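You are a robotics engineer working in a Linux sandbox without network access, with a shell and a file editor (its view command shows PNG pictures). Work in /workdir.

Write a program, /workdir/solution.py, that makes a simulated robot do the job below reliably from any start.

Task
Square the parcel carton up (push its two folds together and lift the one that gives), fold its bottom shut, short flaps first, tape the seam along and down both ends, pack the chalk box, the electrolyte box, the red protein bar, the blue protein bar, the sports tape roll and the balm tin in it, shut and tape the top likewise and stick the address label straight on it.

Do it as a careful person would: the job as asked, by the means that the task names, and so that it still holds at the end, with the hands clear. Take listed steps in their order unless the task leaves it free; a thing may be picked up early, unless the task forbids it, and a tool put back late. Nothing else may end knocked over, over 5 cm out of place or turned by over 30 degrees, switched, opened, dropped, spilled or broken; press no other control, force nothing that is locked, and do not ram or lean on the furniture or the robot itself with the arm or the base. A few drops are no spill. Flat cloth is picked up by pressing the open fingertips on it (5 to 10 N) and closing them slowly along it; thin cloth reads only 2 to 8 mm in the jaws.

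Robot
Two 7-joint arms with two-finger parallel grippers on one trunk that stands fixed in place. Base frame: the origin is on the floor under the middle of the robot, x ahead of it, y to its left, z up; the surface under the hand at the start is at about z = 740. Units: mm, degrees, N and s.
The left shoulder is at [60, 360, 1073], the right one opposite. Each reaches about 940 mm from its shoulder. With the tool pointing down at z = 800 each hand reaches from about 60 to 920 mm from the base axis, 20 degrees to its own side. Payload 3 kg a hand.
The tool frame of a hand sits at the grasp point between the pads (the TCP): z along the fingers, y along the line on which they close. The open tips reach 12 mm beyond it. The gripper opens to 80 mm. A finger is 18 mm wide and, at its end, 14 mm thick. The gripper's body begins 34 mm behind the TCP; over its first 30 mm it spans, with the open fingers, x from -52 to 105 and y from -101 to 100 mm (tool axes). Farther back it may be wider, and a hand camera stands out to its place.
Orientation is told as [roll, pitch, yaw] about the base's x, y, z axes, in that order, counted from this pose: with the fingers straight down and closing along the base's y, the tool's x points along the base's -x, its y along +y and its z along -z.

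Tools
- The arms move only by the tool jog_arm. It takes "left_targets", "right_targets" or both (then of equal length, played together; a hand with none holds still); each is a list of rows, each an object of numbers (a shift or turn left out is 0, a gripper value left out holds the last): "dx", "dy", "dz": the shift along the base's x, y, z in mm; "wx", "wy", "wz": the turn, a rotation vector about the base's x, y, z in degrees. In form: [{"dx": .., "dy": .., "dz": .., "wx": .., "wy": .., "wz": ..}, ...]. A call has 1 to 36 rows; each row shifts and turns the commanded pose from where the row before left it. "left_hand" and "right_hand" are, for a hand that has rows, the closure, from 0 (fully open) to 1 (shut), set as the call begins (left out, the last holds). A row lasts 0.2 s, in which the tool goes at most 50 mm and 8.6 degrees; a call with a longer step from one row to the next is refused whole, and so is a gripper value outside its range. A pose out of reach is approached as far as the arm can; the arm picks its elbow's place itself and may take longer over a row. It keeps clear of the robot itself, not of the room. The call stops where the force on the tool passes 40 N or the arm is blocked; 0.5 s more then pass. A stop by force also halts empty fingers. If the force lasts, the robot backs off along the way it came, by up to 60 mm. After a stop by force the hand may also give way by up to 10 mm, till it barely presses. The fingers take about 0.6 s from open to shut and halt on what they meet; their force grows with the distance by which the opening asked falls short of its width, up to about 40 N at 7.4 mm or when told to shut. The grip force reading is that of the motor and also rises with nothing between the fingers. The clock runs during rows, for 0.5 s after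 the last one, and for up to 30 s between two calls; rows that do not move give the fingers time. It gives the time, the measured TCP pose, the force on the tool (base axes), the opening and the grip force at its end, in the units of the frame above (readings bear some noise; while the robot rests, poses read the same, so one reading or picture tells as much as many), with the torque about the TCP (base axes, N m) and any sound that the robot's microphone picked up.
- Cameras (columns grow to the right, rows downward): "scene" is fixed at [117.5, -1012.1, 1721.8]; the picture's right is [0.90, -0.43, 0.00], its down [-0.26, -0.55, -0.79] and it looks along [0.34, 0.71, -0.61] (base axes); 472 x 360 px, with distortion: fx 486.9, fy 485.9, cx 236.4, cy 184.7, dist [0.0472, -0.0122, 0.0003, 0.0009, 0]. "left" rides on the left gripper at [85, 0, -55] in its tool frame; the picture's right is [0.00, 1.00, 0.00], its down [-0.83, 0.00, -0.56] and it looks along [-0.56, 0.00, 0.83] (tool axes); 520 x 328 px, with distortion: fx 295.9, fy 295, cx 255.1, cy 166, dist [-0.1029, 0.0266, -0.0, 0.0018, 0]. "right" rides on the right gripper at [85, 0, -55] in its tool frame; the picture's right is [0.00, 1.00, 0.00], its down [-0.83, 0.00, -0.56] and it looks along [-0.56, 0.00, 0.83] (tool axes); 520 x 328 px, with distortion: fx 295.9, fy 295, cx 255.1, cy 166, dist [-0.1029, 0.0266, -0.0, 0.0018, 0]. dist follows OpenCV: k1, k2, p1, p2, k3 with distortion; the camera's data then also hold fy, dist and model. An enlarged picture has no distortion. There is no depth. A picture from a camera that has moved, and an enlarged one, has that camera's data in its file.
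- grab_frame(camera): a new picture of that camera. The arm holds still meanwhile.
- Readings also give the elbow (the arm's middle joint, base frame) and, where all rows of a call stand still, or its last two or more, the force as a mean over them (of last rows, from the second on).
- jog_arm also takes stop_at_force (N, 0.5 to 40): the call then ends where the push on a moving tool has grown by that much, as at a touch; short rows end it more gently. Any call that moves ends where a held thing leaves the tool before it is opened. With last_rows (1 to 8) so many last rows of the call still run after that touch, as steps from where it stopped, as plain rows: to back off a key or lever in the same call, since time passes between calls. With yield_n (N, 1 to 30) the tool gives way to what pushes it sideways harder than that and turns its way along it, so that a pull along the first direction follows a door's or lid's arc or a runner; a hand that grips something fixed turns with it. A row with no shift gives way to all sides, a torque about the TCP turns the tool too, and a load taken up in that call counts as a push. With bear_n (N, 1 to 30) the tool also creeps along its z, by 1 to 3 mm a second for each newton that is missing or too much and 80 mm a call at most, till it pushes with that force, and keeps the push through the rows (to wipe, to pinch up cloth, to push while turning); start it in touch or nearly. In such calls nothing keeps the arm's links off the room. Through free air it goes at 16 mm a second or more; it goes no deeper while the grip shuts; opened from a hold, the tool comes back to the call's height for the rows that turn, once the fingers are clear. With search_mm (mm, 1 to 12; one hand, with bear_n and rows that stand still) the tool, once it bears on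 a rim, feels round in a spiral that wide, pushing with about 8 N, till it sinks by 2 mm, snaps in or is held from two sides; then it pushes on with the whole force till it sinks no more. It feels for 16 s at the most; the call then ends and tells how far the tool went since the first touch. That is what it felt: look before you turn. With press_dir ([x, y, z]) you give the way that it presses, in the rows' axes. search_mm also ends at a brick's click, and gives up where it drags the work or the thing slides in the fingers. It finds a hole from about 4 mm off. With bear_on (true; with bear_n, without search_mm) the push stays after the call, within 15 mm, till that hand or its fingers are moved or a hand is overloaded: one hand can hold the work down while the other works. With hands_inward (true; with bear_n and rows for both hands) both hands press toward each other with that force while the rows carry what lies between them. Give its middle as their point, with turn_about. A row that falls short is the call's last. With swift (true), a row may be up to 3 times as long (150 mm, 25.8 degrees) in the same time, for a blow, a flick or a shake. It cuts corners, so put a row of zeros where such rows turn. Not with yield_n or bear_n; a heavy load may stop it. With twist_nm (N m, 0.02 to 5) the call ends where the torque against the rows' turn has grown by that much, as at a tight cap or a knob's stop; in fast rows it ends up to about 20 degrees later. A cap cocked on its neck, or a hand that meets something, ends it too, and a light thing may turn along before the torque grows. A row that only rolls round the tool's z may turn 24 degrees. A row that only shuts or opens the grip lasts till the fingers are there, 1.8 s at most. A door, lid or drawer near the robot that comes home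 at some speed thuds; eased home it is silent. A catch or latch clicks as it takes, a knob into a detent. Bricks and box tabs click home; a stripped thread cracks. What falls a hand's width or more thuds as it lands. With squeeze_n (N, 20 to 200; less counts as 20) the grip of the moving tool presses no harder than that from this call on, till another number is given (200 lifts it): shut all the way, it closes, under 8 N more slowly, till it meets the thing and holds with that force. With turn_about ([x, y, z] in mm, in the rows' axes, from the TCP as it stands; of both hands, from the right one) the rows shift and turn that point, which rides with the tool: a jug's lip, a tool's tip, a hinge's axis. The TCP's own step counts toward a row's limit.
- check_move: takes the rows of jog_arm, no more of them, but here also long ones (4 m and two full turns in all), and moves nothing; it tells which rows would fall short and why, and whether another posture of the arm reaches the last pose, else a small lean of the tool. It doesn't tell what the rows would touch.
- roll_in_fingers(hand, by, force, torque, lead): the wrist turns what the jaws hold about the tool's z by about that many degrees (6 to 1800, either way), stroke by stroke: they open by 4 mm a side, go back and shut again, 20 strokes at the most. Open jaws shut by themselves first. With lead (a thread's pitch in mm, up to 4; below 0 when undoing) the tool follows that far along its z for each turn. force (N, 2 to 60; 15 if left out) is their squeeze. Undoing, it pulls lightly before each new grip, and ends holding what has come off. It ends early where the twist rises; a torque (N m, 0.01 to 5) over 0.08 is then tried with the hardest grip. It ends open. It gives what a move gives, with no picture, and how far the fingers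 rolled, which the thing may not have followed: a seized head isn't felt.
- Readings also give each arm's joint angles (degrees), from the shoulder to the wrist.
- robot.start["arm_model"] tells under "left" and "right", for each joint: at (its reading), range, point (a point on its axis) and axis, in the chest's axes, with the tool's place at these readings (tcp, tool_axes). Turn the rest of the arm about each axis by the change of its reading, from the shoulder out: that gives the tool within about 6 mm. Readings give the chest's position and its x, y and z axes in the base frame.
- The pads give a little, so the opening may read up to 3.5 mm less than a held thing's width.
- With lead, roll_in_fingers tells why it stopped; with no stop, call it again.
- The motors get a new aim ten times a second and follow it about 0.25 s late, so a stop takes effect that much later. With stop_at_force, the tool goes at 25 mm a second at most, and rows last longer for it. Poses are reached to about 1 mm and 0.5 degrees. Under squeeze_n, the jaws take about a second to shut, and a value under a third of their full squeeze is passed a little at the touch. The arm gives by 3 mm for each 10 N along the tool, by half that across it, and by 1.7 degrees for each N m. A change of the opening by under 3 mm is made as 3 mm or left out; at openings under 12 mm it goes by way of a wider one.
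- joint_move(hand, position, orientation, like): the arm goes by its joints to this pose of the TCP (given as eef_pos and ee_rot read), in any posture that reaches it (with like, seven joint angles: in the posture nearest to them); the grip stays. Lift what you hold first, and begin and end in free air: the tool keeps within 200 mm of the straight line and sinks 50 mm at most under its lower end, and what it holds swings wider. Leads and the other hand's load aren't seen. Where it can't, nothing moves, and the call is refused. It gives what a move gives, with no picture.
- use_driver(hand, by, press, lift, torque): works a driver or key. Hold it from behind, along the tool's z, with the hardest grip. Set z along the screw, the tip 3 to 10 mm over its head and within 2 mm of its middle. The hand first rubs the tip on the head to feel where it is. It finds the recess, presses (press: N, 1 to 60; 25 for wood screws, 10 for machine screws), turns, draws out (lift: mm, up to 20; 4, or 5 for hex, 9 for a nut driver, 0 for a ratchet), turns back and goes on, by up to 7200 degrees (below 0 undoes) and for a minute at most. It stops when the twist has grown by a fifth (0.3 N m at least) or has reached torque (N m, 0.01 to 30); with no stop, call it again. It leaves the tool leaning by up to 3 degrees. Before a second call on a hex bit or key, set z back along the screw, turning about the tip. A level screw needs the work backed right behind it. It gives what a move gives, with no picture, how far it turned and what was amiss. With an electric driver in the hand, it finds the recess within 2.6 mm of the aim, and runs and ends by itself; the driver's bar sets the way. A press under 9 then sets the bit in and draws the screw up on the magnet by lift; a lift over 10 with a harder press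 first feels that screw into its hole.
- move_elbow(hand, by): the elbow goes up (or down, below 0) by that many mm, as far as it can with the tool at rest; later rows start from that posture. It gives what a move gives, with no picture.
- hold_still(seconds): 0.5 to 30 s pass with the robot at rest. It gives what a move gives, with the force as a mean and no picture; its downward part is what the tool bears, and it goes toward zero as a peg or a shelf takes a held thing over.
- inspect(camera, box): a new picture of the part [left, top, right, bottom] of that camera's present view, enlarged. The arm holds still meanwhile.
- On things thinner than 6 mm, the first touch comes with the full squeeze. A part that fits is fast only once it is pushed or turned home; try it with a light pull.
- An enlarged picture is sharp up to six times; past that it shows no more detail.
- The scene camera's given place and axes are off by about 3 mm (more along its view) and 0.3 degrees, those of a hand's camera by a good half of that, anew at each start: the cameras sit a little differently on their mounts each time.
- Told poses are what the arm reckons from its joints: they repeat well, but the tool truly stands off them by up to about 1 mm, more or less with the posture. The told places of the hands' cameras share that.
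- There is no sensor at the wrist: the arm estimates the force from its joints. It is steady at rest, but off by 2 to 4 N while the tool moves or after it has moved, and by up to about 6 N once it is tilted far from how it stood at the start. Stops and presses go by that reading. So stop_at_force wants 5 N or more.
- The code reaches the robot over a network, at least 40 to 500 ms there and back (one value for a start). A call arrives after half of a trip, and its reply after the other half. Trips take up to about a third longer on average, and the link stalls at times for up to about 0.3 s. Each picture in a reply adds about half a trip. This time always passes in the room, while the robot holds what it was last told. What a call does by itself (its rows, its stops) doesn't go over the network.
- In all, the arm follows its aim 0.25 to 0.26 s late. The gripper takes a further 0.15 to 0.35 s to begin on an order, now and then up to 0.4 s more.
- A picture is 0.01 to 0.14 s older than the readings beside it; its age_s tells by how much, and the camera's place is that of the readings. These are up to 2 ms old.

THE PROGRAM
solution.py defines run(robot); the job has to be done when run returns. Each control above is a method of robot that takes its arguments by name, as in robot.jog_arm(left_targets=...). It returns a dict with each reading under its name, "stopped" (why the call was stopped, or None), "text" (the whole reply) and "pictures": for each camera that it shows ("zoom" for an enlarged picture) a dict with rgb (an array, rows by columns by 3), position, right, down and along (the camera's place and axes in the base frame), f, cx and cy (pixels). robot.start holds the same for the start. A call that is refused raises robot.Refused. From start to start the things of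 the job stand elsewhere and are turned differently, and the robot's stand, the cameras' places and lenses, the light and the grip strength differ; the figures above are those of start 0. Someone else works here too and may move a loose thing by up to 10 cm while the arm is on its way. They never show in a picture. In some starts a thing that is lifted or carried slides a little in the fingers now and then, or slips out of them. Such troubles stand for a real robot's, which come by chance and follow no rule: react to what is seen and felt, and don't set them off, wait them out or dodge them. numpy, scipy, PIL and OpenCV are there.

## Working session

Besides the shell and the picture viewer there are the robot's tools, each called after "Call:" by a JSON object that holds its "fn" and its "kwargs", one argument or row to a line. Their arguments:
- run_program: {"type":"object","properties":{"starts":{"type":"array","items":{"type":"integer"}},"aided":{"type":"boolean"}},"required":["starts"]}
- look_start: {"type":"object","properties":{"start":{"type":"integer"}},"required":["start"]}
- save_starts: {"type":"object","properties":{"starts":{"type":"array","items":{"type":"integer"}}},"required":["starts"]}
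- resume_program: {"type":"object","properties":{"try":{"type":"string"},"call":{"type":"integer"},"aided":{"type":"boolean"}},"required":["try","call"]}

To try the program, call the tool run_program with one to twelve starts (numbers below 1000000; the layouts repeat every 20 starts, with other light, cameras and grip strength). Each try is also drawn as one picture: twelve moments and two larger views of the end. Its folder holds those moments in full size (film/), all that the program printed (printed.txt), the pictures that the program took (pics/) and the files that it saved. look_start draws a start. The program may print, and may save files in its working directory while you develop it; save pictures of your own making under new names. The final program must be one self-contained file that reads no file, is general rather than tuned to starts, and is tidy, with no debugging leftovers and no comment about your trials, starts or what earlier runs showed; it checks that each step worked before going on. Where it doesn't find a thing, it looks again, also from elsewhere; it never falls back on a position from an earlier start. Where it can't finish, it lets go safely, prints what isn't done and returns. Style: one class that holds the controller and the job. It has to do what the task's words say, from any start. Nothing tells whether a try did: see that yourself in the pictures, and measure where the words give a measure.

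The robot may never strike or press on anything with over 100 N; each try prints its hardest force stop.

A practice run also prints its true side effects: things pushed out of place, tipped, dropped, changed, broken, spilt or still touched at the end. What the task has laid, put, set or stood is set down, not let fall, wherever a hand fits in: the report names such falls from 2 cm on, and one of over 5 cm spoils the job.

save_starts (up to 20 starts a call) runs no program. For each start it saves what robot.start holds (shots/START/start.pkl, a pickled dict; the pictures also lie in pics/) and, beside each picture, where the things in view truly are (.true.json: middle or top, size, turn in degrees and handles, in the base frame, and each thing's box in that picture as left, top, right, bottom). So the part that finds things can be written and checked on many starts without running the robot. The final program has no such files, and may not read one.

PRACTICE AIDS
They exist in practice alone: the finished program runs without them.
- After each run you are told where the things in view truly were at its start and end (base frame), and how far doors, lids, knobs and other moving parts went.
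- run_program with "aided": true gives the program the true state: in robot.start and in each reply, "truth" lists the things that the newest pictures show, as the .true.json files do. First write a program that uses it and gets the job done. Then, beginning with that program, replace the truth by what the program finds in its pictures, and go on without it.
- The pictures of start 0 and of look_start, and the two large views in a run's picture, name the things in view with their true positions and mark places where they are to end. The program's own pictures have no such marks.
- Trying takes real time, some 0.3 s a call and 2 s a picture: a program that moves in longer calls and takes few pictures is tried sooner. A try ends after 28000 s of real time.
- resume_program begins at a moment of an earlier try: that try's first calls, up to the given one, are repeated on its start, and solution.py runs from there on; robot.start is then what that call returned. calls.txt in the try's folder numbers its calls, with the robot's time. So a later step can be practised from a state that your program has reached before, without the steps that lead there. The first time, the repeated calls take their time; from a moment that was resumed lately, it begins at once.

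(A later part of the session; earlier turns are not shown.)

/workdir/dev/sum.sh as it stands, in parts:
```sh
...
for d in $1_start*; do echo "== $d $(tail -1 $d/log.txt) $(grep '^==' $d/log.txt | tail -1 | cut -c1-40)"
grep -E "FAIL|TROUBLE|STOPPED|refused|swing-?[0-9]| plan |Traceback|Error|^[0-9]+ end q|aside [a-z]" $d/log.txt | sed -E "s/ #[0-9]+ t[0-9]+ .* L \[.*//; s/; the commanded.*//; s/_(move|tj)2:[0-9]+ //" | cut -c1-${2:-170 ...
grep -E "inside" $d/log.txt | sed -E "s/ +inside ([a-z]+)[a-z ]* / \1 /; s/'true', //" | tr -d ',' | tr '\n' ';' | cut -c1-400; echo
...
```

Call:
{"fn": "run_program", "kwargs": {
  "starts": [42,111,135,167,172,173,174,175,176,177,178,179],
  "aided": true
}}

```text
start 42: the program ran to its end; ended at 884 s after 452 calls; force stops 2, the hardest at 43 N; side effects: none; picture: runs/096_start42/film.png
truly, at the start (base frame, mm): parcel carton middle [638.0, 65.0, 742.0], turned -90.0 degrees; chalk box middle [781.0, 230.0, 757.0], turned -137.0 degrees; parcel carton inside top [593.0, 65.0, 828.0], turned -90.0 degrees; electrolyte box middle [664.0, 394.0, 753.0], turned -116.0 degrees; red protein bar middle [500.0, 233.0, 749.0], turned -135.0 degrees; blue protein bar middle [462.0, 345.0, 749.0], turned 85.0 degrees; sports tape roll middle [777.0, 352.0, 752.0], turned -139.0 degrees; balm tin middle [608.0, 276.0, 751.0], turned 174.0 degrees; address label middle [713.0, -465.0, 815.0], turned -90.0 degrees; parcel carton back wall middle [638.0, -105.0, 752.0], turned to 178.0 degrees (shut 90.0, open 0.0); parcel carton back bottom flap middle [544.0, -105.0, 752.0], turned to 0.0 degrees (shut 90.0, open 0.0); parcel carton back top flap middle [732.0, -105.0, 752.0], turned to 0.0 degrees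 (shut 90.0, open 0.0); red tape gun middle [637.0, -306.0, 769.0], turned 2.0 degrees; parcel carton front bottom flap middle [544.0, 65.0, 742.0], turned to 0.0 degrees (shut 90.0, open 0.0); parcel carton left wall middle [638.0, 100.0, 749.0], turned to 2.0 degrees (shut 90.0, open 0.0); parcel carton front top flap middle [732.0, 65.0, 742.0], turned to 0.0 degrees (shut 90.0, open 0.0)
truly, at the end (base frame, mm): parcel carton middle [640.0, 10.0, 792.0], turned -58.0 degrees; chalk box middle [609.0, -11.0, 761.0], turned -148.0 degrees; red protein bar middle [492.0, 152.0, 749.0], turned -135.0 degrees; blue protein bar middle [462.0, 345.0, 749.0], turned 85.0 degrees; sports tape roll middle [777.0, 352.0, 752.0], turned -139.0 degrees; balm tin middle [554.0, 440.0, 751.0], turned 173.0 degrees; address label middle [713.0, -465.0, 815.0], turned -90.0 degrees; parcel carton left top flap middle [502.0, 66.0, 882.0], turned to 1.3 degrees (shut 90.0, open 0.0); parcel carton back top flap middle [494.0, -82.0, 886.0], turned to 1.1 degrees (shut 90.0, open 0.0); parcel carton right top flap middle [631.0, -139.0, 882.0], turned to 0.0 degrees (shut 90.0, open 0.0)
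truly, parts that move: parcel carton back wall turns from 90 (shut) to 0 (open) degrees: 178 at the start, 47 to 178 on the way, 90.3 at the end; parcel carton back bottom flap turns from 90 (shut) to 0 (open) degrees: 0 at the start, -2.3 to 90.3 on the way, 90.1 at the end; parcel carton back top flap turns from 90 (shut) to 0 (open) degrees: 0 at the start, 0 to 1.2 on the way, 1.1 at the end; parcel carton front bottom flap turns from 90 (shut) to 0 (open) degrees: 0 at the start, -2.2 to 90.3 on the way, 90.1 at the end; parcel carton left wall turns from 90 (shut) to 0 (open) degrees: 2 at the start, 2 to 133 on the way, 89.7 at the end; parcel carton front top flap turns from 90 (shut) to 0 (open) degrees: 0 at the start, -2.4 to 14.6 on the way, -0.2 at the end; parcel carton right wall turns from 90 (shut) to 0 (open) degrees: 2 at the start, 2 to 133 on the way, 89.7 at the end; parcel carton right top flap turns from 90 (shut) to 0 (open) degrees: -0 at the start, -0 to -0 on the way, 0 at the end
Trouble in trying to pack the red protein bar: stopped in row 1 (left hand): the force on the tool changed by as much as was asked; the commanded pose now lies on the row's line, as far along as the tool got
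Trouble in trying to pack the red protein bar: stopped in row 1 (left hand): the force on the tool changed by as much as was asked; the commanded pose now lies on the row's line, as far along as the tool got
Trouble in trying to pack the red protein bar: stopped in row 1 (left hand): the force on the tool passed its limit at 41 N (the readings are from after the stop); the commanded pose is now the measured one
Trouble in trying to pack the red protein bar: stopped in row 1 (left hand): the force on the tool passed its limit at 43 N (the readings are from after the stop); the commanded pose is now the measured one
Not done: pack the red protein bar, pack the blue protein bar, pack the sports tape roll, pack the balm tin, fold the top shut, tape the top, take the label, stick the label on, put the tape gun back.

start 111: the program ran to its end; ended at 1407 s after 687 calls; force stops 0; side effects: none; picture: runs/096_start111/film.png
truly, at the start (base frame, mm): chalk box middle [649.0, 121.0, 757.0], turned -161.0 degrees; parcel carton inside top [449.0, -64.0, 828.0], turned -77.0 degrees; electrolyte box middle [674.0, 249.0, 753.0], turned 44.0 degrees; red protein bar middle [470.0, 218.0, 749.0], turned 99.0 degrees; blue protein bar middle [731.0, 18.0, 749.0], turned -64.0 degrees; sports tape roll middle [417.0, 349.0, 752.0], turned -122.0 degrees; balm tin middle [555.0, 301.0, 751.0], turned 106.0 degrees; address label middle [570.0, -622.0, 815.0], turned -68.0 degrees; parcel carton back top flap middle [622.0, -198.0, 752.0], turned to 0.0 degrees (shut 90.0, open 0.0); parcel carton back wall middle [531.0, -219.0, 752.0], turned to 178.0 degrees (shut 90.0, open 0.0); parcel carton back bottom flap middle [439.0, -241.0, 752.0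], turned to 0.0 degrees (shut 90.0, open 0.0); parcel carton front top flap middle [583.0, -32.0, 742.0], turned to 0.0 degrees (shut 90.0, open 0.0); parcel carton left top flap middle [572.0, 1.0, 749.0], turned to 0.0 degrees (shut 90.0, open 0.0); parcel carton left wall middle [484.0, -20.0, 749.0], turned to 2.0 degrees (shut 90.0, open 0.0); red tape gun middle [513.0, -440.0, 769.0], turned 0.0 degrees; parcel carton front bottom flap middle [401.0, -75.0, 742.0], turned to 0.0 degrees (shut 90.0, open 0.0)
truly, at the end (base frame, mm): parcel carton middle [620.0, 7.0, 792.0], turned -62.0 degrees; address label middle [510.0, -60.0, 845.0], turned 31.0 degrees
truly, parts that move: parcel carton back top flap turns from 90 (shut) to 0 (open) degrees: 0 at the start, -2.7 to 90.3 on the way, 90.2 at the end; parcel carton back wall turns from 90 (shut) to 0 (open) degrees: 178 at the start, 47.8 to 178 on the way, 90.1 at the end; parcel carton back bottom flap turns from 90 (shut) to 0 (open) degrees: 0 at the start, -2.1 to 90.3 on the way, 90 at the end; parcel carton front top flap turns from 90 (shut) to 0 (open) degrees: 0 at the start, -1.9 to 90.3 on the way, 90.2 at the end; parcel carton left top flap turns from 90 (shut) to 0 (open) degrees: 0 at the start, 0 to 120 on the way, 89.9 at the end; parcel carton left wall turns from 90 (shut) to 0 (open) degrees: 2 at the start, 2 to 132.2 on the way, 89.9 at the end; parcel carton front bottom flap turns from 90 (shut) to 0 (open) degrees: 0 at the start, -1.4 to 90.3 on the way, 90 at the end; parcel carton left bottom flap turns from 90 (shut) to 0 (open) degrees: 0 at the start, -0.1 to 119.7 on the way, 89.7 at the end
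The parcel is packed, taped and labelled.

start 135: the program ran to its end; ended at 1125 s after 657 calls; force stops 1, the hardest at 40 N; side effects: finger tape on the floor; chalk box was dropped, not set down; chalk box was let fall 36 cm into its place; picture: runs/096_start135/film.png
truly, at the start (base frame, mm): parcel carton middle [551.0, -26.0, 742.0], turned -58.0 degrees; chalk box middle [803.0, 107.0, 757.0], turned -80.0 degrees; parcel carton inside top [513.0, -50.0, 828.0], turned -58.0 degrees; electrolyte box middle [591.0, 251.0, 753.0], turned 12.0 degrees; red protein bar middle [687.0, 169.0, 749.0], turned -88.0 degrees; blue protein bar middle [665.0, 428.0, 749.0], turned -173.0 degrees; balm tin middle [491.0, 371.0, 751.0], turned 150.0 degrees; address label middle [545.0, -510.0, 815.0], turned -111.0 degrees; parcel carton back bottom flap middle [561.0, -220.0, 752.0], turned to 0.0 degrees (shut 90.0, open 0.0); parcel carton back wall middle [641.0, -171.0, 752.0], turned to 178.0 degrees (shut 90.0, open 0.0); red tape gun middle [673.0, -353.0, 769.0], turned 3.0 degrees; parcel carton back top flap middle [720.0, -122.0, 752.0], turned to 0.0 degrees (shut 90.0, open 0.0); parcel carton front bottom flap middle [472.0, -76.0, 742.0], turned to 0.0 degrees (shut 90.0, open 0.0); label feeder middle [570.0, -519.0, 777.0], turned -111.0 degrees; parcel carton left bottom flap middle [456.0, -44.0, 749.0], turned to 0.0 degrees (shut 90.0, open 0.0); parcel carton left wall middle [533.0, 3.0, 749.0], turned to 2.0 degrees (shut 90.0, open 0.0)
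truly, at the end (base frame, mm): parcel carton middle [614.0, -5.0, 792.0], turned -63.0 degrees; chalk box middle [431.0, 220.0, 757.0], turned -173.0 degrees; electrolyte box middle [502.0, -60.0, 757.0], turned -152.0 degrees; red protein bar middle [501.0, -59.0, 779.0], turned -152.0 degrees; blue protein bar middle [503.0, -60.0, 798.0], turned 28.0 degrees; sports tape roll middle [341.0, 370.0, 12.0], turned 94.0 degrees; balm tin middle [491.0, 371.0, 751.0], turned 150.0 degrees; address label middle [545.0, -510.0, 815.0], turned -111.0 degrees; parcel carton left top flap middle [480.0, 63.0, 882.0], turned to 0.0 degrees (shut 90.0, open 0.0); parcel carton right top flap middle [593.0, -153.0, 882.0], turned to -0.0 degrees (shut 90.0, open 0.0); parcel carton back top flap middle [460.0, -85.0, 886.0], turned to 1.1 degrees (shut 90.0, open 0.0)
truly, parts that move: parcel carton back bottom flap turns from 90 (shut) to 0 (open) degrees: 0 at the start, -2.1 to 90.3 on the way, 90.2 at the end; parcel carton back wall turns from 90 (shut) to 0 (open) degrees: 178 at the start, 46.9 to 178 on the way, 90.1 at the end; parcel carton back top flap turns from 90 (shut) to 0 (open) degrees: 0 at the start, -0.2 to 1.1 on the way, 1.1 at the end; parcel carton front bottom flap turns from 90 (shut) to 0 (open) degrees: 0 at the start, -2.2 to 90.3 on the way, 90.2 at the end; parcel carton left bottom flap turns from 90 (shut) to 0 (open) degrees: 0 at the start, -0.3 to 120.6 on the way, 89.9 at the end; parcel carton left wall turns from 90 (shut) to 0 (open) degrees: 2 at the start, 2 to 133.1 on the way, 89.9 at the end; parcel carton left top flap turns from 90 (shut) to 0 (open) degrees: 0 at the start, 0 to 0 on the way, 0 at the end; parcel carton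 front top flap turns from 90 (shut) to 0 (open) degrees: 0 at the start, -1.7 to 1.1 on the way, -1.5 at the end
Trouble in trying to pack the chalk box: stopped (left hand): the held thing left the tool; the commanded pose is now the measured one
Trouble in trying to pack the chalk box: stopped in row 1 (left hand): the force on the tool passed its limit at 40 N (the readings are from after the stop); the commanded pose is now the measured one
Trouble in trying to pack the sports tape roll: the sports tape roll is not to be found
Trouble in trying to pack the sports tape roll: the sports tape roll is not to be found
Trouble in trying to pack the sports tape roll: the sports tape roll is not to be found
Trouble in trying to pack the sports tape roll: the sports tape roll is not to be found
Not done: pack the sports tape roll, pack the balm tin, fold the top shut, tape the top, take the label, stick the label on, put the tape gun back.

start 167: the program ran to its end; ended at 1380 s after 742 calls; force stops 0; side effects: none; picture: runs/096_start167/film.png
truly, at the start (base frame, mm): parcel carton middle [456.0, 113.0, 742.0], turned -87.0 degrees; chalk box middle [623.0, 224.0, 757.0], turned 122.0 degrees; parcel carton inside top [411.0, 110.0, 828.0], turned -87.0 degrees; electrolyte box middle [390.0, 329.0, 753.0], turned 46.0 degrees; red protein bar middle [302.0, 433.0, 749.0], turned 143.0 degrees; blue protein bar middle [395.0, 511.0, 749.0], turned -84.0 degrees; sports tape roll middle [633.0, 379.0, 752.0], turned -94.0 degrees; balm tin middle [520.0, 412.0, 751.0], turned -19.0 degrees; address label middle [458.0, -406.0, 815.0], turned -94.0 degrees; parcel carton back bottom flap middle [371.0, -62.0, 752.0], turned to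 0.0 degrees (shut 90.0, open 0.0); parcel carton front bottom flap middle [362.0, 107.0, 742.0], turned to 0.0 degrees (shut 90.0, open 0.0); parcel carton back wall middle [465.0, -57.0, 752.0], turned to 178.0 degrees (shut 90.0, open 0.0); parcel carton left bottom flap middle [364.0, 143.0, 749.0], turned to 0.0 degrees (shut 90.0, open 0.0); parcel carton left wall middle [454.0, 148.0, 749.0], turned to 2.0 degrees (shut 90.0, open 0.0); parcel carton right bottom flap middle [377.0, -97.0, 745.0], turned to -0.0 degrees (shut 90.0, open 0.0); parcel carton back top flap middle [558.0, -52.0, 752.0], turned to 0.0 degrees (shut 90.0, open 0.0)
truly, at the end (base frame, mm): parcel carton middle [567.0, 52.0, 792.0], turned -63.0 degrees; address label middle [458.0, -12.0, 845.0], turned 26.0 degrees; parcel carton left top flap middle [454.0, 82.0, 839.0], turned to 89.9 degrees (shut 90.0, open 0.0)
truly, parts that move: parcel carton back bottom flap turns from 90 (shut) to 0 (open) degrees: 0 at the start, -2.3 to 90.3 on the way, 90 at the end; parcel carton front bottom flap turns from 90 (shut) to 0 (open) degrees: 0 at the start, -3.4 to 90.3 on the way, 90 at the end; parcel carton back wall turns from 90 (shut) to 0 (open) degrees: 178 at the start, 47.6 to 178 on the way, 90.1 at the end; parcel carton left bottom flap turns from 90 (shut) to 0 (open) degrees: 0 at the start, 0 to 120.7 on the way, 89.7 at the end; parcel carton left wall turns from 90 (shut) to 0 (open) degrees: 2 at the start, 2 to 132.4 on the way, 89.9 at the end; parcel carton right bottom flap turns from 90 (shut) to 0 (open) degrees: -0 at the start, -0.1 to 120.2 on the way, 89.7 at the end; parcel carton back top flap turns from 90 (shut) to 0 (open) degrees: 0 at the start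, -2.7 to 90.3 on the way, 90.2 at the end; parcel carton right wall turns from 90 (shut) to 0 (open) degrees: 2 at the start, 2 to 132.4 on the way, 89.9 at the end
Trouble in trying to pack the red protein bar: stopped in row 7 (left hand): the held thing left the tool; the commanded pose is now the measured one
Trouble in trying to pack the sports tape roll: stopped in row 5 (left hand): the held thing left the tool; the commanded pose is now the measured one
The parcel is packed, taped and labelled.

start 172: the program ran to its end; ended at 1398 s after 635 calls; force stops 0; side effects: none; picture: runs/096_start172/film.png
truly, at the start (base frame, mm): parcel carton middle [588.0, 37.0, 742.0], turned -81.0 degrees; chalk box middle [737.0, 275.0, 757.0], turned -23.0 degrees; parcel carton inside top [544.0, 30.0, 828.0], turned -81.0 degrees; electrolyte box middle [505.0, 341.0, 753.0], turned -173.0 degrees; red protein bar middle [508.0, 217.0, 749.0], turned 21.0 degrees; blue protein bar middle [616.0, 245.0, 749.0], turned -115.0 degrees; sports tape roll middle [565.0, 428.0, 752.0], turned -73.0 degrees; balm tin middle [877.0, 270.0, 751.0], turned 40.0 degrees; address label middle [777.0, -461.0, 815.0], turned -122.0 degrees; parcel carton back wall middle [616.0, -131.0, 752.0], turned to 178.0 degrees (shut 90.0, open 0.0); parcel carton right wall middle [622.0, -165.0, 745.0], turned to 2.0 degrees (shut 90.0, open 0.0); parcel carton back top flap middle [708.0, -115.0, 752.0], turned to 0.0 degrees (shut 90.0, open 0.0); parcel carton back bottom flap middle [523.0, -146.0, 752.0], turned to 0.0 degrees (shut 90.0, open 0.0); parcel carton right bottom flap middle [533.0, -180.0, 745.0], turned to -0.0 degrees (shut 90.0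, open 0.0); parcel carton left wall middle [582.0, 72.0, 749.0], turned to 2.0 degrees (shut 90.0, open 0.0); parcel carton front top flap middle [680.0, 52.0, 742.0], turned to 0.0 degrees (shut 90.0, open 0.0)
truly, at the end (base frame, mm): parcel carton middle [663.0, 16.0, 792.0], turned -62.0 degrees; address label middle [548.0, -46.0, 845.0], turned 28.0 degrees
truly, parts that move: parcel carton back wall turns from 90 (shut) to 0 (open) degrees: 178 at the start, 47.7 to 178 on the way, 90.1 at the end; parcel carton right wall turns from 90 (shut) to 0 (open) degrees: 2 at the start, 2 to 132.3 on the way, 89.9 at the end; parcel carton back top flap turns from 90 (shut) to 0 (open) degrees: 0 at the start, -2.5 to 90.3 on the way, 90.2 at the end; parcel carton back bottom flap turns from 90 (shut) to 0 (open) degrees: 0 at the start, -2.3 to 90.3 on the way, 90 at the end; parcel carton right bottom flap turns from 90 (shut) to 0 (open) degrees: -0 at the start, -0.2 to 120.1 on the way, 89.7 at the end; parcel carton left wall turns from 90 (shut) to 0 (open) degrees: 2 at the start, 2 to 132.3 on the way, 89.9 at the end; parcel carton front top flap turns from 90 (shut) to 0 (open) degrees: 0 at the start, -2.4 to 90.3 on the way, 90.2 at the end; parcel carton front bottom flap turns from 90 (shut) to 0 (open) degrees: 0 at the start, -2 to 90.3 on the way, 90 at the end
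The parcel is packed, taped and labelled.

start 173: the program ran to its end; ended at 1461 s after 752 calls; force stops 0; side effects: none; picture: runs/096_start173/film.png
truly, at the start (base frame, mm): chalk box middle [428.0, 339.0, 757.0], turned 5.0 degrees; parcel carton inside top [347.0, 55.0, 828.0], turned -85.0 degrees; electrolyte box middle [609.0, -71.0, 753.0], turned 123.0 degrees; red protein bar middle [468.0, 274.0, 749.0], turned 178.0 degrees; blue protein bar middle [556.0, 387.0, 749.0], turned 158.0 degrees; balm tin middle [301.0, 271.0, 751.0], turned -42.0 degrees; address label middle [549.0, -471.0, 815.0], turned -87.0 degrees; leaflet middle [807.0, -25.0, 873.0], turned -90.0 degrees; parcel carton back top flap middle [500.0, -102.0, 752.0], turned to 0.0 degrees (shut 90.0, open 0.0); parcel carton right top flap middle [500.0, -137.0, 745.0], turned to -0.0 degrees (shut 90.0, open 0.0); parcel carton front top flap middle [485.0, 67.0, 742.0], turned to 0.0 degrees (shut 90.0, open 0.0); parcel carton left top flap middle [477.0, 102.0, 749.0], turned to 0.0 degrees (shut 90.0, open 0.0); red tape gun middle [529.0, -290.0, 769.0], turned 2.0 degrees; parcel carton back wall middle [407.0, -110.0, 752.0], turned to 178.0 degrees (shut 90.0, open 0.0); parcel carton right wall middle [410.0, -146.0, 745.0], turned to 2.0 degrees (shut 90.0, open 0.0); parcel carton left wall middle [388.0, 94.0, 749.0], turned to 2.0 degrees (shut 90.0, open 0.0)
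truly, at the end (base frame, mm): parcel carton middle [571.0, -3.0, 792.0], turned -61.0 degrees; address label middle [459.0, -68.0, 845.0], turned 31.0 degrees
truly, parts that move: parcel carton back top flap turns from 90 (shut) to 0 (open) degrees: 0 at the start, -2.5 to 90.3 on the way, 90.2 at the end; parcel carton right top flap turns from 90 (shut) to 0 (open) degrees: -0 at the start, -0 to 120.5 on the way, 89.9 at the end; parcel carton front top flap turns from 90 (shut) to 0 (open) degrees: 0 at the start, -1.8 to 90.3 on the way, 90.2 at the end; parcel carton left top flap turns from 90 (shut) to 0 (open) degrees: 0 at the start, 0 to 119.9 on the way, 89.9 at the end; parcel carton back wall turns from 90 (shut) to 0 (open) degrees: 178 at the start, 47.1 to 178 on the way, 90.2 at the end; parcel carton right wall turns from 90 (shut) to 0 (open) degrees: 2 at the start, 2 to 132.9 on the way, 89.8 at the end; parcel carton left wall turns from 90 (shut) to 0 (open) degrees: 2 at the start, 2 to 132.9 on the way, 89.8 at the end; parcel carton right bottom flap turns from 90 (shut) to 0 (open) degrees: -0 at the start, -0 to 120.5 on the way, 89.7 at the end
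Trouble in trying to pack the red protein bar: stopped in row 6 (left hand): the held thing left the tool; the commanded pose is now the measured one
The parcel is packed, taped and labelled.

start 174: the program ran to its end; ended at 1281 s after 691 calls; force stops 0; side effects: none; picture: runs/096_start174/film.png
truly, at the start (base frame, mm): parcel carton middle [491.0, 128.0, 742.0], turned -75.0 degrees; chalk box middle [382.0, 434.0, 757.0], turned 142.0 degrees; parcel carton inside top [448.0, 116.0, 828.0], turned -75.0 degrees; electrolyte box middle [708.0, 189.0, 753.0], turned -12.0 degrees; red protein bar middle [738.0, 461.0, 749.0], turned 39.0 degrees; blue protein bar middle [533.0, 369.0, 749.0], turned -64.0 degrees; sports tape roll middle [433.0, 574.0, 752.0], turned 76.0 degrees; balm tin middle [542.0, 520.0, 751.0], turned 114.0 degrees; parcel carton back top flap middle [627.0, -11.0, 752.0], turned to 0.0 degrees (shut 90.0, open 0.0); parcel carton back wall middle [536.0, -36.0, 752.0], turned to 178.0 degrees (shut 90.0, open 0.0); red tape gun middle [613.0, -200.0, 769.0], turned -5.0 degrees; leaflet middle [914.0, 96.0, 873.0], turned -93.0 degrees; parcel carton front top flap middle [581.0, 153.0, 742.0], turned to 0.0 degrees (shut 90.0, open 0.0); parcel carton back bottom flap middle [446.0, -61.0, 752.0], turned to 0.0 degrees (shut 90.0, open 0.0); parcel carton left top flap middle [568.0, 186.0, 749.0], turned to 0.0 degrees (shut 90.0, open 0.0); parcel carton left wall middle [482.0, 162.0, 749.0], turned to 2.0 degrees (shut 90.0, open 0.0)
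truly, at the end (base frame, mm): parcel carton middle [593.0, 99.0, 792.0], turned -62.0 degrees; address label middle [479.0, 38.0, 845.0], turned 28.0 degrees; parcel carton left top flap middle [479.0, 127.0, 839.0], turned to 90.0 degrees (shut 90.0, open 0.0)
truly, parts that move: parcel carton back top flap turns from 90 (shut) to 0 (open) degrees: 0 at the start, -0.8 to 90.3 on the way, 90.2 at the end; parcel carton back wall turns from 90 (shut) to 0 (open) degrees: 178 at the start, 47 to 178 on the way, 90.1 at the end; parcel carton front top flap turns from 90 (shut) to 0 (open) degrees: 0 at the start, -1.6 to 90.3 on the way, 90.2 at the end; parcel carton back bottom flap turns from 90 (shut) to 0 (open) degrees: 0 at the start, -1.9 to 90.3 on the way, 90 at the end; parcel carton left top flap turns from 90 (shut) to 0 (open) degrees: 0 at the start, 0 to 120.3 on the way, 90 at the end; parcel carton left wall turns from 90 (shut) to 0 (open) degrees: 2 at the start, 2 to 133 on the way, 89.9 at the end; parcel carton right wall turns from 90 (shut) to 0 (open) degrees: 2 at the start, 2 to 133 on the way, 89.9 at the end; parcel carton right bottom flap turns from 90 (shut) to 0 (open) degrees: -0 at the start, -0.3 to 119.1 on the way, 89.7 at the end
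The parcel is packed, taped and labelled.

start 175: the program ran to its end; ended at 707 s after 369 calls; force stops 1, the hardest at 49 N; side effects: starter back bottom is still touched; starter front bottom is still touched; picture: runs/096_start175/film.png
truly, at the start (base frame, mm): parcel carton middle [551.0, -26.0, 742.0], turned -58.0 degrees; chalk box middle [803.0, 107.0, 757.0], turned -80.0 degrees; parcel carton inside top [513.0, -50.0, 828.0], turned -58.0 degrees; electrolyte box middle [591.0, 251.0, 753.0], turned 12.0 degrees; red protein bar middle [687.0, 169.0, 749.0], turned -88.0 degrees; blue protein bar middle [665.0, 428.0, 749.0], turned -173.0 degrees; sports tape roll middle [441.0, 266.0, 752.0], turned 55.0 degrees; balm tin middle [491.0, 371.0, 751.0], turned 150.0 degrees; address label middle [545.0, -510.0, 815.0], turned -111.0 degrees; parcel carton back wall middle [641.0, -171.0, 752.0], turned to 178.0 degrees (shut 90.0, open 0.0); parcel carton back top flap middle [720.0, -122.0, 752.0], turned to 0.0 degrees (shut 90.0, open 0.0); parcel carton back bottom flap middle [561.0, -220.0, 752.0], turned to 0.0 degrees (shut 90.0, open 0.0); parcel carton right bottom flap middle [583.0, -248.0, 745.0], turned to -0.0 degrees (shut 90.0, open 0.0); parcel carton front top flap middle [631.0, 23.0, 742.0], turned to 0.0 degrees (shut 90.0, open 0.0); parcel carton left wall middle [533.0, 3.0, 749.0], turned to 2.0 degrees (shut 90.0, open 0.0); red tape gun middle [673.0, -353.0, 769.0], turned 3.0 degrees
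truly, at the end (base frame, mm): chalk box middle [803.0, 107.0, 757.0], turned -80.0 degrees; electrolyte box middle [591.0, 251.0, 753.0], turned 12.0 degrees; red protein bar middle [580.0, 340.0, 749.0], turned -88.0 degrees; blue protein bar middle [665.0, 428.0, 749.0], turned -173.0 degrees; sports tape roll middle [441.0, 266.0, 752.0], turned 55.0 degrees; balm tin middle [491.0, 371.0, 751.0], turned 150.0 degrees; address label middle [549.0, -516.0, 815.0], turned -113.0 degrees
truly, parts that move: parcel carton back wall turns from 90 (shut) to 0 (open) degrees: 178 at the start, 47 to 178 on the way, 90.9 at the end; parcel carton back top flap turns from 90 (shut) to 0 (open) degrees: 0 at the start, -1.1 to 0.5 on the way, -0.5 at the end; parcel carton back bottom flap turns from 90 (shut) to 0 (open) degrees: 0 at the start, -2.2 to 78.5 on the way, 44.9 at the end; parcel carton right bottom flap turns from 90 (shut) to 0 (open) degrees: -0 at the start, -0 to 120.6 on the way, 87.8 at the end; parcel carton front top flap turns from 90 (shut) to 0 (open) degrees: 0 at the start, 0 to 4.6 on the way, 0.6 at the end; parcel carton left wall turns from 90 (shut) to 0 (open) degrees: 2 at the start, 2 to 133 on the way, 89.3 at the end; parcel carton left top flap turns from 90 (shut) to 0 (open) degrees: 0 at the start, 0 to 1.1 on the way, 1 at the end; parcel carton left bottom flap turns from 90 (shut) to 0 (open) degrees: 0 at the start, 0 to 120.3 on the way, 88.1 at the end
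Trouble in trying to tape the bottom: right hand out of reach, approached as far as the arm can: row 6 (row 6: joint 3, 6 at its end (1 is at the shoulder); short by 19.0 mm and 3.0 degrees)
Trouble in trying to tape the bottom: the right arm does not reach
Trouble in trying to tape the bottom: the right arm does not reach
Trouble in trying to tape the bottom: stopped in row 9 (right hand): the force on the tool passed its limit at 49 N (the readings are from after the stop); the commanded pose is now the measured one
Not done: tape the bottom, keep the room free, turn the carton over, pack the chalk box, pack the electrolyte box, pack the red protein bar, pack the blue protein bar, pack the sports tape roll, pack the balm tin, fold the top shut, tape the top, take the label, stick the label on, put the tape gun back.

start 176: the program ran to its end; ended at 1228 s after 687 calls; force stops 0; side effects: none; picture: runs/096_start176/film.png
truly, at the start (base frame, mm): parcel carton middle [488.0, 65.0, 742.0], turned -90.0 degrees; chalk box middle [370.0, 416.0, 757.0], turned 121.0 degrees; parcel carton inside top [443.0, 65.0, 828.0], turned -90.0 degrees; electrolyte box middle [720.0, 254.0, 753.0], turned 173.0 degrees; red protein bar middle [347.0, 294.0, 749.0], turned 64.0 degrees; blue protein bar middle [645.0, 397.0, 749.0], turned 117.0 degrees; sports tape roll middle [460.0, 467.0, 752.0], turned -81.0 degrees; balm tin middle [559.0, 424.0, 751.0], turned 13.0 degrees; address label middle [563.0, -465.0, 815.0], turned -90.0 degrees; leaflet middle [857.0, -25.0, 873.0], turned -90.0 degrees; parcel carton back top flap middle [582.0, -105.0, 752.0], turned to 0.0 degrees (shut 90.0, open 0.0); parcel carton front top flap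 middle [582.0, 65.0, 742.0], turned to 0.0 degrees (shut 90.0, open 0.0); parcel carton left top flap middle [578.0, 100.0, 749.0], turned to 0.0 degrees (shut 90.0, open 0.0); parcel carton back wall middle [488.0, -105.0, 752.0], turned to 178.0 degrees (shut 90.0, open 0.0); parcel carton left wall middle [488.0, 100.0, 749.0], turned to 2.0 degrees (shut 90.0, open 0.0); parcel carton back bottom flap middle [394.0, -105.0, 752.0], turned to 0.0 degrees (shut 90.0, open 0.0)
truly, at the end (base frame, mm): parcel carton middle [611.0, 16.0, 792.0], turned -62.0 degrees; address label middle [498.0, -46.0, 845.0], turned 28.0 degrees
truly, parts that move: parcel carton back top flap turns from 90 (shut) to 0 (open) degrees: 0 at the start, -3.2 to 90.3 on the way, 90.2 at the end; parcel carton front top flap turns from 90 (shut) to 0 (open) degrees: 0 at the start, -1.5 to 90.3 on the way, 90.2 at the end; parcel carton left top flap turns from 90 (shut) to 0 (open) degrees: 0 at the start, 0 to 120.1 on the way, 89.9 at the end; parcel carton back wall turns from 90 (shut) to 0 (open) degrees: 178 at the start, 46.5 to 178 on the way, 90.1 at the end; parcel carton left wall turns from 90 (shut) to 0 (open) degrees: 2 at the start, 2 to 133.5 on the way, 89.9 at the end; parcel carton back bottom flap turns from 90 (shut) to 0 (open) degrees: 0 at the start, -2.2 to 90.3 on the way, 90 at the end; parcel carton right wall turns from 90 (shut) to 0 (open) degrees: 2 at the start, 2 to 133.5 on the way, 89.9 at the end; parcel carton right top flap turns from 90 (shut) to 0 (open) degrees: -0 at the start, -0 to 120.2 on the way, 90 at the end
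The parcel is packed, taped and labelled.

start 177: the program ran to its end; ended at 1229 s after 637 calls; force stops 0; side effects: none; picture: runs/096_start177/film.png
truly, at the start (base frame, mm): parcel carton middle [537.0, 99.0, 742.0], turned -93.0 degrees; chalk box middle [700.0, 521.0, 757.0], turned 96.0 degrees; parcel carton inside top [492.0, 101.0, 828.0], turned -93.0 degrees; electrolyte box middle [640.0, 416.0, 753.0], turned 168.0 degrees; red protein bar middle [500.0, 343.0, 749.0], turned -165.0 degrees; blue protein bar middle [442.0, 434.0, 749.0], turned -62.0 degrees; sports tape roll middle [656.0, 266.0, 752.0], turned -57.0 degrees; balm tin middle [532.0, 481.0, 751.0], turned 86.0 degrees; address label middle [645.0, -462.0, 815.0], turned -73.0 degrees; parcel carton back wall middle [527.0, -71.0, 752.0], turned to 178.0 degrees (shut 90.0, open 0.0); parcel carton back top flap middle [620.0, -76.0, 752.0], turned to 0.0 degrees (shut 90.0, open 0.0); parcel carton right wall middle [525.0, -106.0, 745.0], turned to 2.0 degrees (shut 90.0, open 0.0); parcel carton back bottom flap middle [433.0, -65.0, 752.0], turned to 0.0 degrees (shut 90.0, open 0.0); parcel carton front top flap middle [630.0, 93.0, 742.0], turned to 0.0 degrees (shut 90.0, open 0.0); parcel carton right bottom flap middle [435.0, -101.0, 745.0], turned to -0.0 degrees (shut 90.0, open 0.0); parcel carton left wall middle [539.0, 134.0, 749.0], turned to 2.0 degrees (shut 90.0, open 0.0)
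truly, at the end (base frame, mm): parcel carton middle [617.0, 8.0, 792.0], turned -62.0 degrees; address label middle [503.0, -55.0, 845.0], turned 27.0 degrees
truly, parts that move: parcel carton back wall turns from 90 (shut) to 0 (open) degrees: 178 at the start, 46.9 to 178 on the way, 90.1 at the end; parcel carton back top flap turns from 90 (shut) to 0 (open) degrees: 0 at the start, -2.6 to 90.3 on the way, 90.2 at the end; parcel carton right wall turns from 90 (shut) to 0 (open) degrees: 2 at the start, 2 to 133.1 on the way, 89.9 at the end; parcel carton back bottom flap turns from 90 (shut) to 0 (open) degrees: 0 at the start, -2.1 to 90.3 on the way, 90 at the end; parcel carton front top flap turns from 90 (shut) to 0 (open) degrees: 0 at the start, -1 to 90.3 on the way, 90.2 at the end; parcel carton right bottom flap turns from 90 (shut) to 0 (open) degrees: -0 at the start, -0.1 to 118.3 on the way, 89.7 at the end; parcel carton left wall turns from 90 (shut) to 0 (open) degrees: 2 at the start, 2 to 133.1 on the way, 89.9 at the end; parcel carton right top flap turns from 90 (shut) to 0 (open) degrees: -0 at the start, -0 to 119.9 on the way, 89.9 at the end
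The parcel is packed, taped and labelled.

start 178: the program ran to its end; ended at 1499 s after 681 calls; force stops 0; side effects: none; picture: runs/096_start178/film.png
truly, at the start (base frame, mm): parcel carton middle [532.0, 140.0, 742.0], turned -83.0 degrees; chalk box middle [754.0, 201.0, 757.0], turned 104.0 degrees; parcel carton inside top [487.0, 135.0, 828.0], turned -83.0 degrees; electrolyte box middle [747.0, 309.0, 753.0], turned 172.0 degrees; red protein bar middle [758.0, 43.0, 749.0], turned 81.0 degrees; blue protein bar middle [461.0, 391.0, 749.0], turned 127.0 degrees; sports tape roll middle [568.0, 330.0, 752.0], turned -148.0 degrees; balm tin middle [664.0, 422.0, 751.0], turned -153.0 degrees; address label middle [691.0, -513.0, 815.0], turned -107.0 degrees; red tape gun middle [593.0, -247.0, 769.0], turned 7.0 degrees; parcel carton back top flap middle [644.0, -18.0, 752.0], turned to 0.0 degrees (shut 90.0, open 0.0); parcel carton back wall middle [551.0, -29.0, 752.0], turned to 178.0 degrees (shut 90.0, open 0.0); leaflet middle [931.0, -73.0, 873.0], turned -91.0 degrees; parcel carton left wall middle [528.0, 175.0, 749.0], turned to 2.0 degrees (shut 90.0, open 0.0); parcel carton left top flap middle [617.0, 185.0, 749.0], turned to 0.0 degrees (shut 90.0, open 0.0); parcel carton back bottom flap middle [458.0, -40.0, 752.0], turned to 0.0 degrees (shut 90.0, open 0.0)
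truly, at the end (base frame, mm): parcel carton middle [612.0, 35.0, 792.0], turned -62.0 degrees; address label middle [500.0, -26.0, 845.0], turned 29.0 degrees; parcel carton left top flap middle [499.0, 64.0, 839.0], turned to 89.9 degrees (shut 90.0, open 0.0)
truly, parts that move: parcel carton back top flap turns from 90 (shut) to 0 (open) degrees: 0 at the start, -1.7 to 90.3 on the way, 90.2 at the end; parcel carton back wall turns from 90 (shut) to 0 (open) degrees: 178 at the start, 46.6 to 178 on the way, 90.1 at the end; parcel carton left wall turns from 90 (shut) to 0 (open) degrees: 2 at the start, 2 to 133.4 on the way, 89.9 at the end; parcel carton left top flap turns from 90 (shut) to 0 (open) degrees: 0 at the start, 0 to 120.4 on the way, 89.9 at the end; parcel carton back bottom flap turns from 90 (shut) to 0 (open) degrees: 0 at the start, -2.2 to 90.3 on the way, 90 at the end; parcel carton right wall turns from 90 (shut) to 0 (open) degrees: 2 at the start, 2 to 133.4 on the way, 89.9 at the end; parcel carton right bottom flap turns from 90 (shut) to 0 (open) degrees: -0 at the start, -0.5 to 120.5 on the way, 89.7 at the end; parcel carton right top flap turns from 90 (shut) to 0 (open) degrees: -0 at the start, -0 to 120.1 on the way, 89.9 at the end
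The parcel is packed, taped and labelled.

start 179: the program ran to its end; ended at 1182 s after 636 calls; force stops 0; side effects: none; picture: runs/096_start179/film.png
truly, at the start (base frame, mm): parcel carton middle [531.0, 112.0, 742.0], turned -79.0 degrees; chalk box middle [749.0, 205.0, 757.0], turned -147.0 degrees; parcel carton inside top [488.0, 103.0, 828.0], turned -79.0 degrees; electrolyte box middle [423.0, 409.0, 753.0], turned 93.0 degrees; red protein bar middle [402.0, 268.0, 749.0], turned -124.0 degrees; blue protein bar middle [639.0, 383.0, 749.0], turned -178.0 degrees; sports tape roll middle [336.0, 393.0, 752.0], turned -133.0 degrees; balm tin middle [533.0, 442.0, 751.0], turned 87.0 degrees; address label middle [655.0, -490.0, 815.0], turned -85.0 degrees; parcel carton back wall middle [565.0, -55.0, 752.0], turned to 178.0 degrees (shut 90.0, open 0.0); parcel carton back top flap middle [657.0, -36.0, 752.0], turned to 0.0 degrees (shut 90.0, open 0.0); parcel carton right wall middle [572.0, -89.0, 745.0], turned to 2.0 degrees (shut 90.0, open 0.0); parcel carton right top flap middle [660.0, -71.0, 745.0], turned to -0.0 degrees (shut 90.0, open 0.0); parcel carton back bottom flap middle [473.0, -73.0, 752.0], turned to 0.0 degrees (shut 90.0, open 0.0); parcel carton front top flap middle [623.0, 130.0, 742.0], turned to 0.0 degrees (shut 90.0, open 0.0); parcel carton left wall middle [524.0, 146.0, 749.0], turned to 2.0 degrees (shut 90.0, open 0.0)
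truly, at the end (base frame, mm): parcel carton middle [582.0, 8.0, 792.0], turned -62.0 degrees; address label middle [468.0, -54.0, 845.0], turned 29.0 degrees
truly, parts that move: parcel carton back wall turns from 90 (shut) to 0 (open) degrees: 178 at the start, 47.1 to 178 on the way, 90.2 at the end; parcel carton back top flap turns from 90 (shut) to 0 (open) degrees: 0 at the start, -3.4 to 90.3 on the way, 90.2 at the end; parcel carton right wall turns from 90 (shut) to 0 (open) degrees: 2 at the start, 2 to 132.9 on the way, 89.8 at the end; parcel carton right top flap turns from 90 (shut) to 0 (open) degrees: -0 at the start, -0 to 120.1 on the way, 89.9 at the end; parcel carton back bottom flap turns from 90 (shut) to 0 (open) degrees: 0 at the start, -2.2 to 90.3 on the way, 90 at the end; parcel carton front top flap turns from 90 (shut) to 0 (open) degrees: 0 at the start, -1.5 to 90.3 on the way, 90.2 at the end; parcel carton left wall turns from 90 (shut) to 0 (open) degrees: 2 at the start, 2 to 132.9 on the way, 89.8 at the end; parcel carton left bottom flap turns from 90 (shut) to 0 (open) degrees: 0 at the start, 0 to 120.3 on the way, 89.7 at the end
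The parcel is packed, taped and labelled.
```

```bash
cd /workdir; cd runs; awk '/== tape the bottom/{p=1} p' 096_start175/log.txt | sed -E 's/; the commanded.*//; s/_(move|tj)2:[0-9]+ //' | cut -c1-230 | head -50; grep -E "site|see (OPEN|HALF|STAND)" 096_start175/log.txt | cut -c1-120
```

```text
== tape the bottom step 5 #193 t378
53   see SHUT189 q0.96 [512, -65, 125] err 1.1 -2.2 2.0 
54   see tape gun q1.00 [674, -354, 3] err 1.4 -0.6 0.4 
55   see tape gun q0.99 [674, -353, 4] err 0.7 -0.5 0.7 
56 lifted #209 t405  L [1,1,20] o64.2 m34 R [-2,-2,-7] o22.1 g22 m39
57 inhand 0.98 [2.2 0.  0.6] true [ 0. -0. 28.] [-93. -17.  31.] #215 t413 [437, -109, 876] -57.0 90 ftf=4 kbf=78 L [1,1,20] o64.2 m34 R [-2,-2,-4] o22.1 m40
58 wall #217 t418  L [0,2,19] o64.2 m34 R [0,-5,-5] o23.2 m8 rip
59 up #218 t421  L [1,1,19] o64.2 m34 R [-2,-8,-2] o24.6 m20 rip
60 over #219 t424  L [0,2,20] o64.2 m34 R [0,-9,-5] o23.0 m14
61 felt 9.0 #223 t428  L [1,1,19] o64.2 m34 R [-2,-6,1] o23.0 m13
62 top #224 t430  L [-2,4,18] o64.4 m34 R [0,-11,-6] o35.2 m3
63 brace #231 t443  L [2,-2,0] o65.8 m53 R [-3,-2,-3] o22.1 m2 snap, thud
TROUBLE seal:1421 tape:1586 roll:1551 Trouble('right hand out of reach, approached as far as the arm can: row 6 (row 6: joint 3, 6 at its end (1 is at the shoulder); short by 19.0 mm and 3.0 degrees)')
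64 trouble #233 t445 [212, 2, 688] -90.0 27 kbf=45 rbf=87 L [2,-2,0] o65.8 m53 R [-3,-4,-3] o22.1 m1
     left [540, 28, 935] [-28, 46, 63, 106, -7, 66, -109]
     right [498, -48, 1129] [-118, 10, 163, 154, 27, -32, -30]
65   see HALF189 q0.86 [267, 15, 198, 99, 131] err -152.3 39.9 75.1 
66 reseated #261 t508 [217, 0, 675] -90.0 23 kbf=45 L [-1,0,2] o65.8 m44 R [0,-2,-2] o52.0 m41
67   see SHUT189 q0.85 [290, 3, 90] err 7.7 3.4 -0.0 
68   see tape gun q0.99 [684, -330, 4] err 1.0 0.1 0.1 
69   see tape gun q0.99 [684, -330, 5] err 0.6 0.0 0.6 
70 lifted #277 t534  L [1,-1,1] o65.8 m44 R [-1,-2,-5] o22.1 g22 m41
      plan right room -247 [ 290. -243. 1165.]
TROUBLE seal:1421 tape:1557 Trouble('the right arm does not reach')
71 trouble #278 t534 [219, 0, 671] -90.0 21 fbf=58 kbf=45 L [1,-1,1] o65.8 m44 R [-1,-2,-5] o22.1 m41
     left [451, -70, 937] [-68, -26, 119, 127, -2, 32, 75]
     right [640, -351, 919] [-51, 21, 46, 133, -48, 13, -148]
72   see HALF189 q0.87 [295, 3, 85, 89, 90]  
      plan left room 7 [ 303.   88. 1074.]
73 reseated #308 t594 [221, 0, 658] -90.0 18 kbf=45 L [-1,-3,0] o65.8 m47 R [0,1,-1] o52.0 m41
74   see SHUT189 q0.88 [267, -41, 170] err 17.5 -40.1 80.0 
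75   see tape gun q0.99 [685, -332, 5] err 1.2 -0.7 1.0 
76   see tape gun q0.99 [685, -332, 5] err 0.7 -0.6 1.4 
77 lifted #324 t620  L [0,-3,-2] o65.8 m47 R [-2,-3,-5] o22.1 g23 m41
      plan right room -425 [ 510.  -84. 1165.]
TROUBLE seal:1421 tape:1557 Trouble('the right arm does not reach')
78 trouble #325 t620 [222, 0, 654] -90.0 18 fbf=63 kbf=45 L [0,-3,-2] o65.8 m47 R [-2,-3,-5] o22.1 m41
     left [538, 38, 937] [18, 12, 13, 127, 36, 35, -94]
     right [642, -353, 919] [-50, 20, 45, 133, -46, 12, -152]
   STOPPED #329 jog_arm stopped in row 3 (right hand): the held thing left the tool
      forms 0.50 0.00 0.00 0.00 ([527.0, -379.0, 789.0], 26.0, 90)
79   see tape gun q0.50 [505, -386, 202] err -22.1 -7.3 -4.2 FAIL
      forms 0.00 0.00 0.00 0.00 ([527.0, -379.0, 789.0], 26.0, 90)
80   see tape gun q0.00 [550, -423, 5] err 23.1 -43.9 -20.9 FAIL
      forms 0.49 0.00 0.94 0.70 ([527.0, -379.0, 789.0], 26.0, 90)
81   see tape gun q0.94 [536, -389, 20] err 9.4 -10.2 -6.1 
      plan right room -2 [ 569. -377.  981.]
82   see tape gun q0.71 [500, -389, 27] err -27.5 -9.8 1.1 FAIL
83   see tape gun q0.95 [532, -382, 24] err 5.1 -3.2 -2.5 
      plan right room -2 [ 564. -368.  981.]
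12 site [530. -45.] room 103 reach 0 #10 t8  L [2,-2,-2] o80.0 m36 R [2,1,0] o80.0 m59
36   see STANDING q0.98 [520, -62, 118, 51] 51 51 
37   see STANDING q0.97 [522, -66, 118, 51] 51 51 129 
40   see STANDING q0.99 [530, -45, 118, 90] 88 88 
42   see OPEN189 q0.99 [531, -46, 118, 0, 0, 1, 4] err 2.3 -0.0 1.0 
43   see OPEN189 q0.98 [531, -48, 116, 0, 0, 1, 4] err 2.3 -2.5 -0.7 
46   see HALF189 q0.97 [532, -47, 118, -2, 1] err 2.5 1.6 1.0 
47   see HALF189 q0.89 [529, -50, 117, -2, 1] err -0.8 -1.0 0.1 
65   see HALF189 q0.86 [267, 15, 198, 99, 131] err -152.3 39.9 75.1 
72   see HALF189 q0.87 [295, 3, 85, 89, 90]  
```

```bash
cd /workdir/runs; grep -E "site|aside" 096_start42/log.txt | cut -c1-100; awk '/== pack the red/{p=1} p' 096_start42/log.txt | sed -E 's/; the commanded.*//; s/_(move|tj)2:[0-9]+ //' | cut -c1-200 | head -60
```

```text
12 site [580. -15.] room 97 reach 0 #10 t11  L [0,0,0] o79.9 m36 R [-2,-1,1] o79.9 m58
== pack the red protein bar step 10 #344 t692
96   see red protein bar q0.92 [499, 230, 44] err -0.5 -3.5 -0.5 
97   see blue protein bar q0.84 [463, 340, 85]  
98   see balm tin q0.91 [611, 274, 0]  
99   see red protein bar q0.98 [498, 229, 45] err -2.0 -4.1 -0.2 
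100   see red protein bar q0.00 [488, 150, 44] err -3.5 -2.2 -1.2 FAIL
101   see red protein bar q0.00 [492, 152, 42] err -0.3 0.1 -3.1 FAIL
102   see red protein bar q0.92 [492, 149, 45] err 0.4 -2.7 0.0 
103   see red protein bar q0.98 [495, 154, 44] err 3.2 2.4 -0.7 
TROUBLE pack:1649 pick:1693 approach:960 Trouble("stopped in row 1 (left hand): the force on the tool changed by as much as was asked
104 trouble #366 t725 [651, 17, 792] -60.0 90  L [-1,1,0] o58.1 m34 R [-2,0,-1] o48.8 m48
     left [498, 151, 888] [-9, 9, 32, 140, 11, 32, -124]
     right [470, -316, 1232] [11, -30, -9, 126, 9, 78, -68]
105   see red protein bar q0.92 [493, 150, 44] err 0.6 -2.2 -0.7 
106   see balm tin q0.92 [612, 276, 0]  
107   see balm tin q0.93 [611, 275, 0] err 2.6 -1.1 6.0 
108   see blue protein bar q0.73 [463, 343, 85]  
109   see red protein bar q0.93 [493, 150, 44]  
110   see balm tin q0.91 [611, 275, 0] err 3.2 -0.9 6.0 
111   see balm tin q0.81 [616, 275, 1] err 7.8 -0.8 6.7 
112 room 29 #387 t763  L [-1,0,2] o78.5 m41 R [0,0,0] o48.8 m48
113 spot 65 30 #391 t773  L [-2,1,-1] o50.5 m40 R [0,-1,0] o48.8 m48
114   see red protein bar q0.93 [492, 150, 45] err 0.5 -2.3 -0.0 
115   see red protein bar q0.99 [495, 155, 44] err 3.2 2.6 -0.6 
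TROUBLE pack:1649 pick:1693 approach:960 Trouble("stopped in row 1 (left hand): the force on the tool changed by as much as was asked
116 trouble #409 t810 [645, 14, 792] -59.0 90  L [-1,1,1] o57.8 m34 R [-1,-1,-1] o48.8 m48
     left [498, 152, 887] [-8, 9, 31, 140, 12, 33, -124]
     right [470, -317, 1232] [11, -30, -9, 126, 9, 78, -68]
117   see red protein bar q0.92 [493, 150, 45] err 0.8 -1.9 -0.3 
118   see red protein bar q0.99 [495, 155, 44] err 2.9 2.5 -0.7 
TROUBLE pack:1649 pick:1693 approach:960 Trouble('stopped in row 1 (left hand): the force on the tool passed its limit at 41 N (the readings are from after the stop)
119 trouble #427 t841 [645, 12, 792] -59.0 90  L [-1,1,0] o58.1 m34 R [0,-1,0] o48.8 m48
     left [499, 153, 888] [-9, 9, 32, 140, 12, 32, -124]
     right [471, -316, 1231] [11, -30, -9, 126, 9, 78, -68]
120   see red protein bar q0.92 [493, 150, 45] err 0.8 -2.0 -0.4 
121   see red protein bar q0.99 [495, 154, 44] err 3.0 2.5 -0.8 
TROUBLE pack:1649 pick:1693 approach:960 Trouble('stopped in row 1 (left hand): the force on the tool passed its limit at 43 N (the readings are from after the stop)
122 trouble #445 t872 [640, 10, 792] -58.0 90  L [-2,0,0] o57.8 m34 R [0,-1,-2] o48.8 m48
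     left [499, 152, 887] [-8, 9, 31, 140, 13, 32, -125]
     right [470, -316, 1232] [11, -30, -9, 126, 9, 78, -68]
end t884 cpu 36
```

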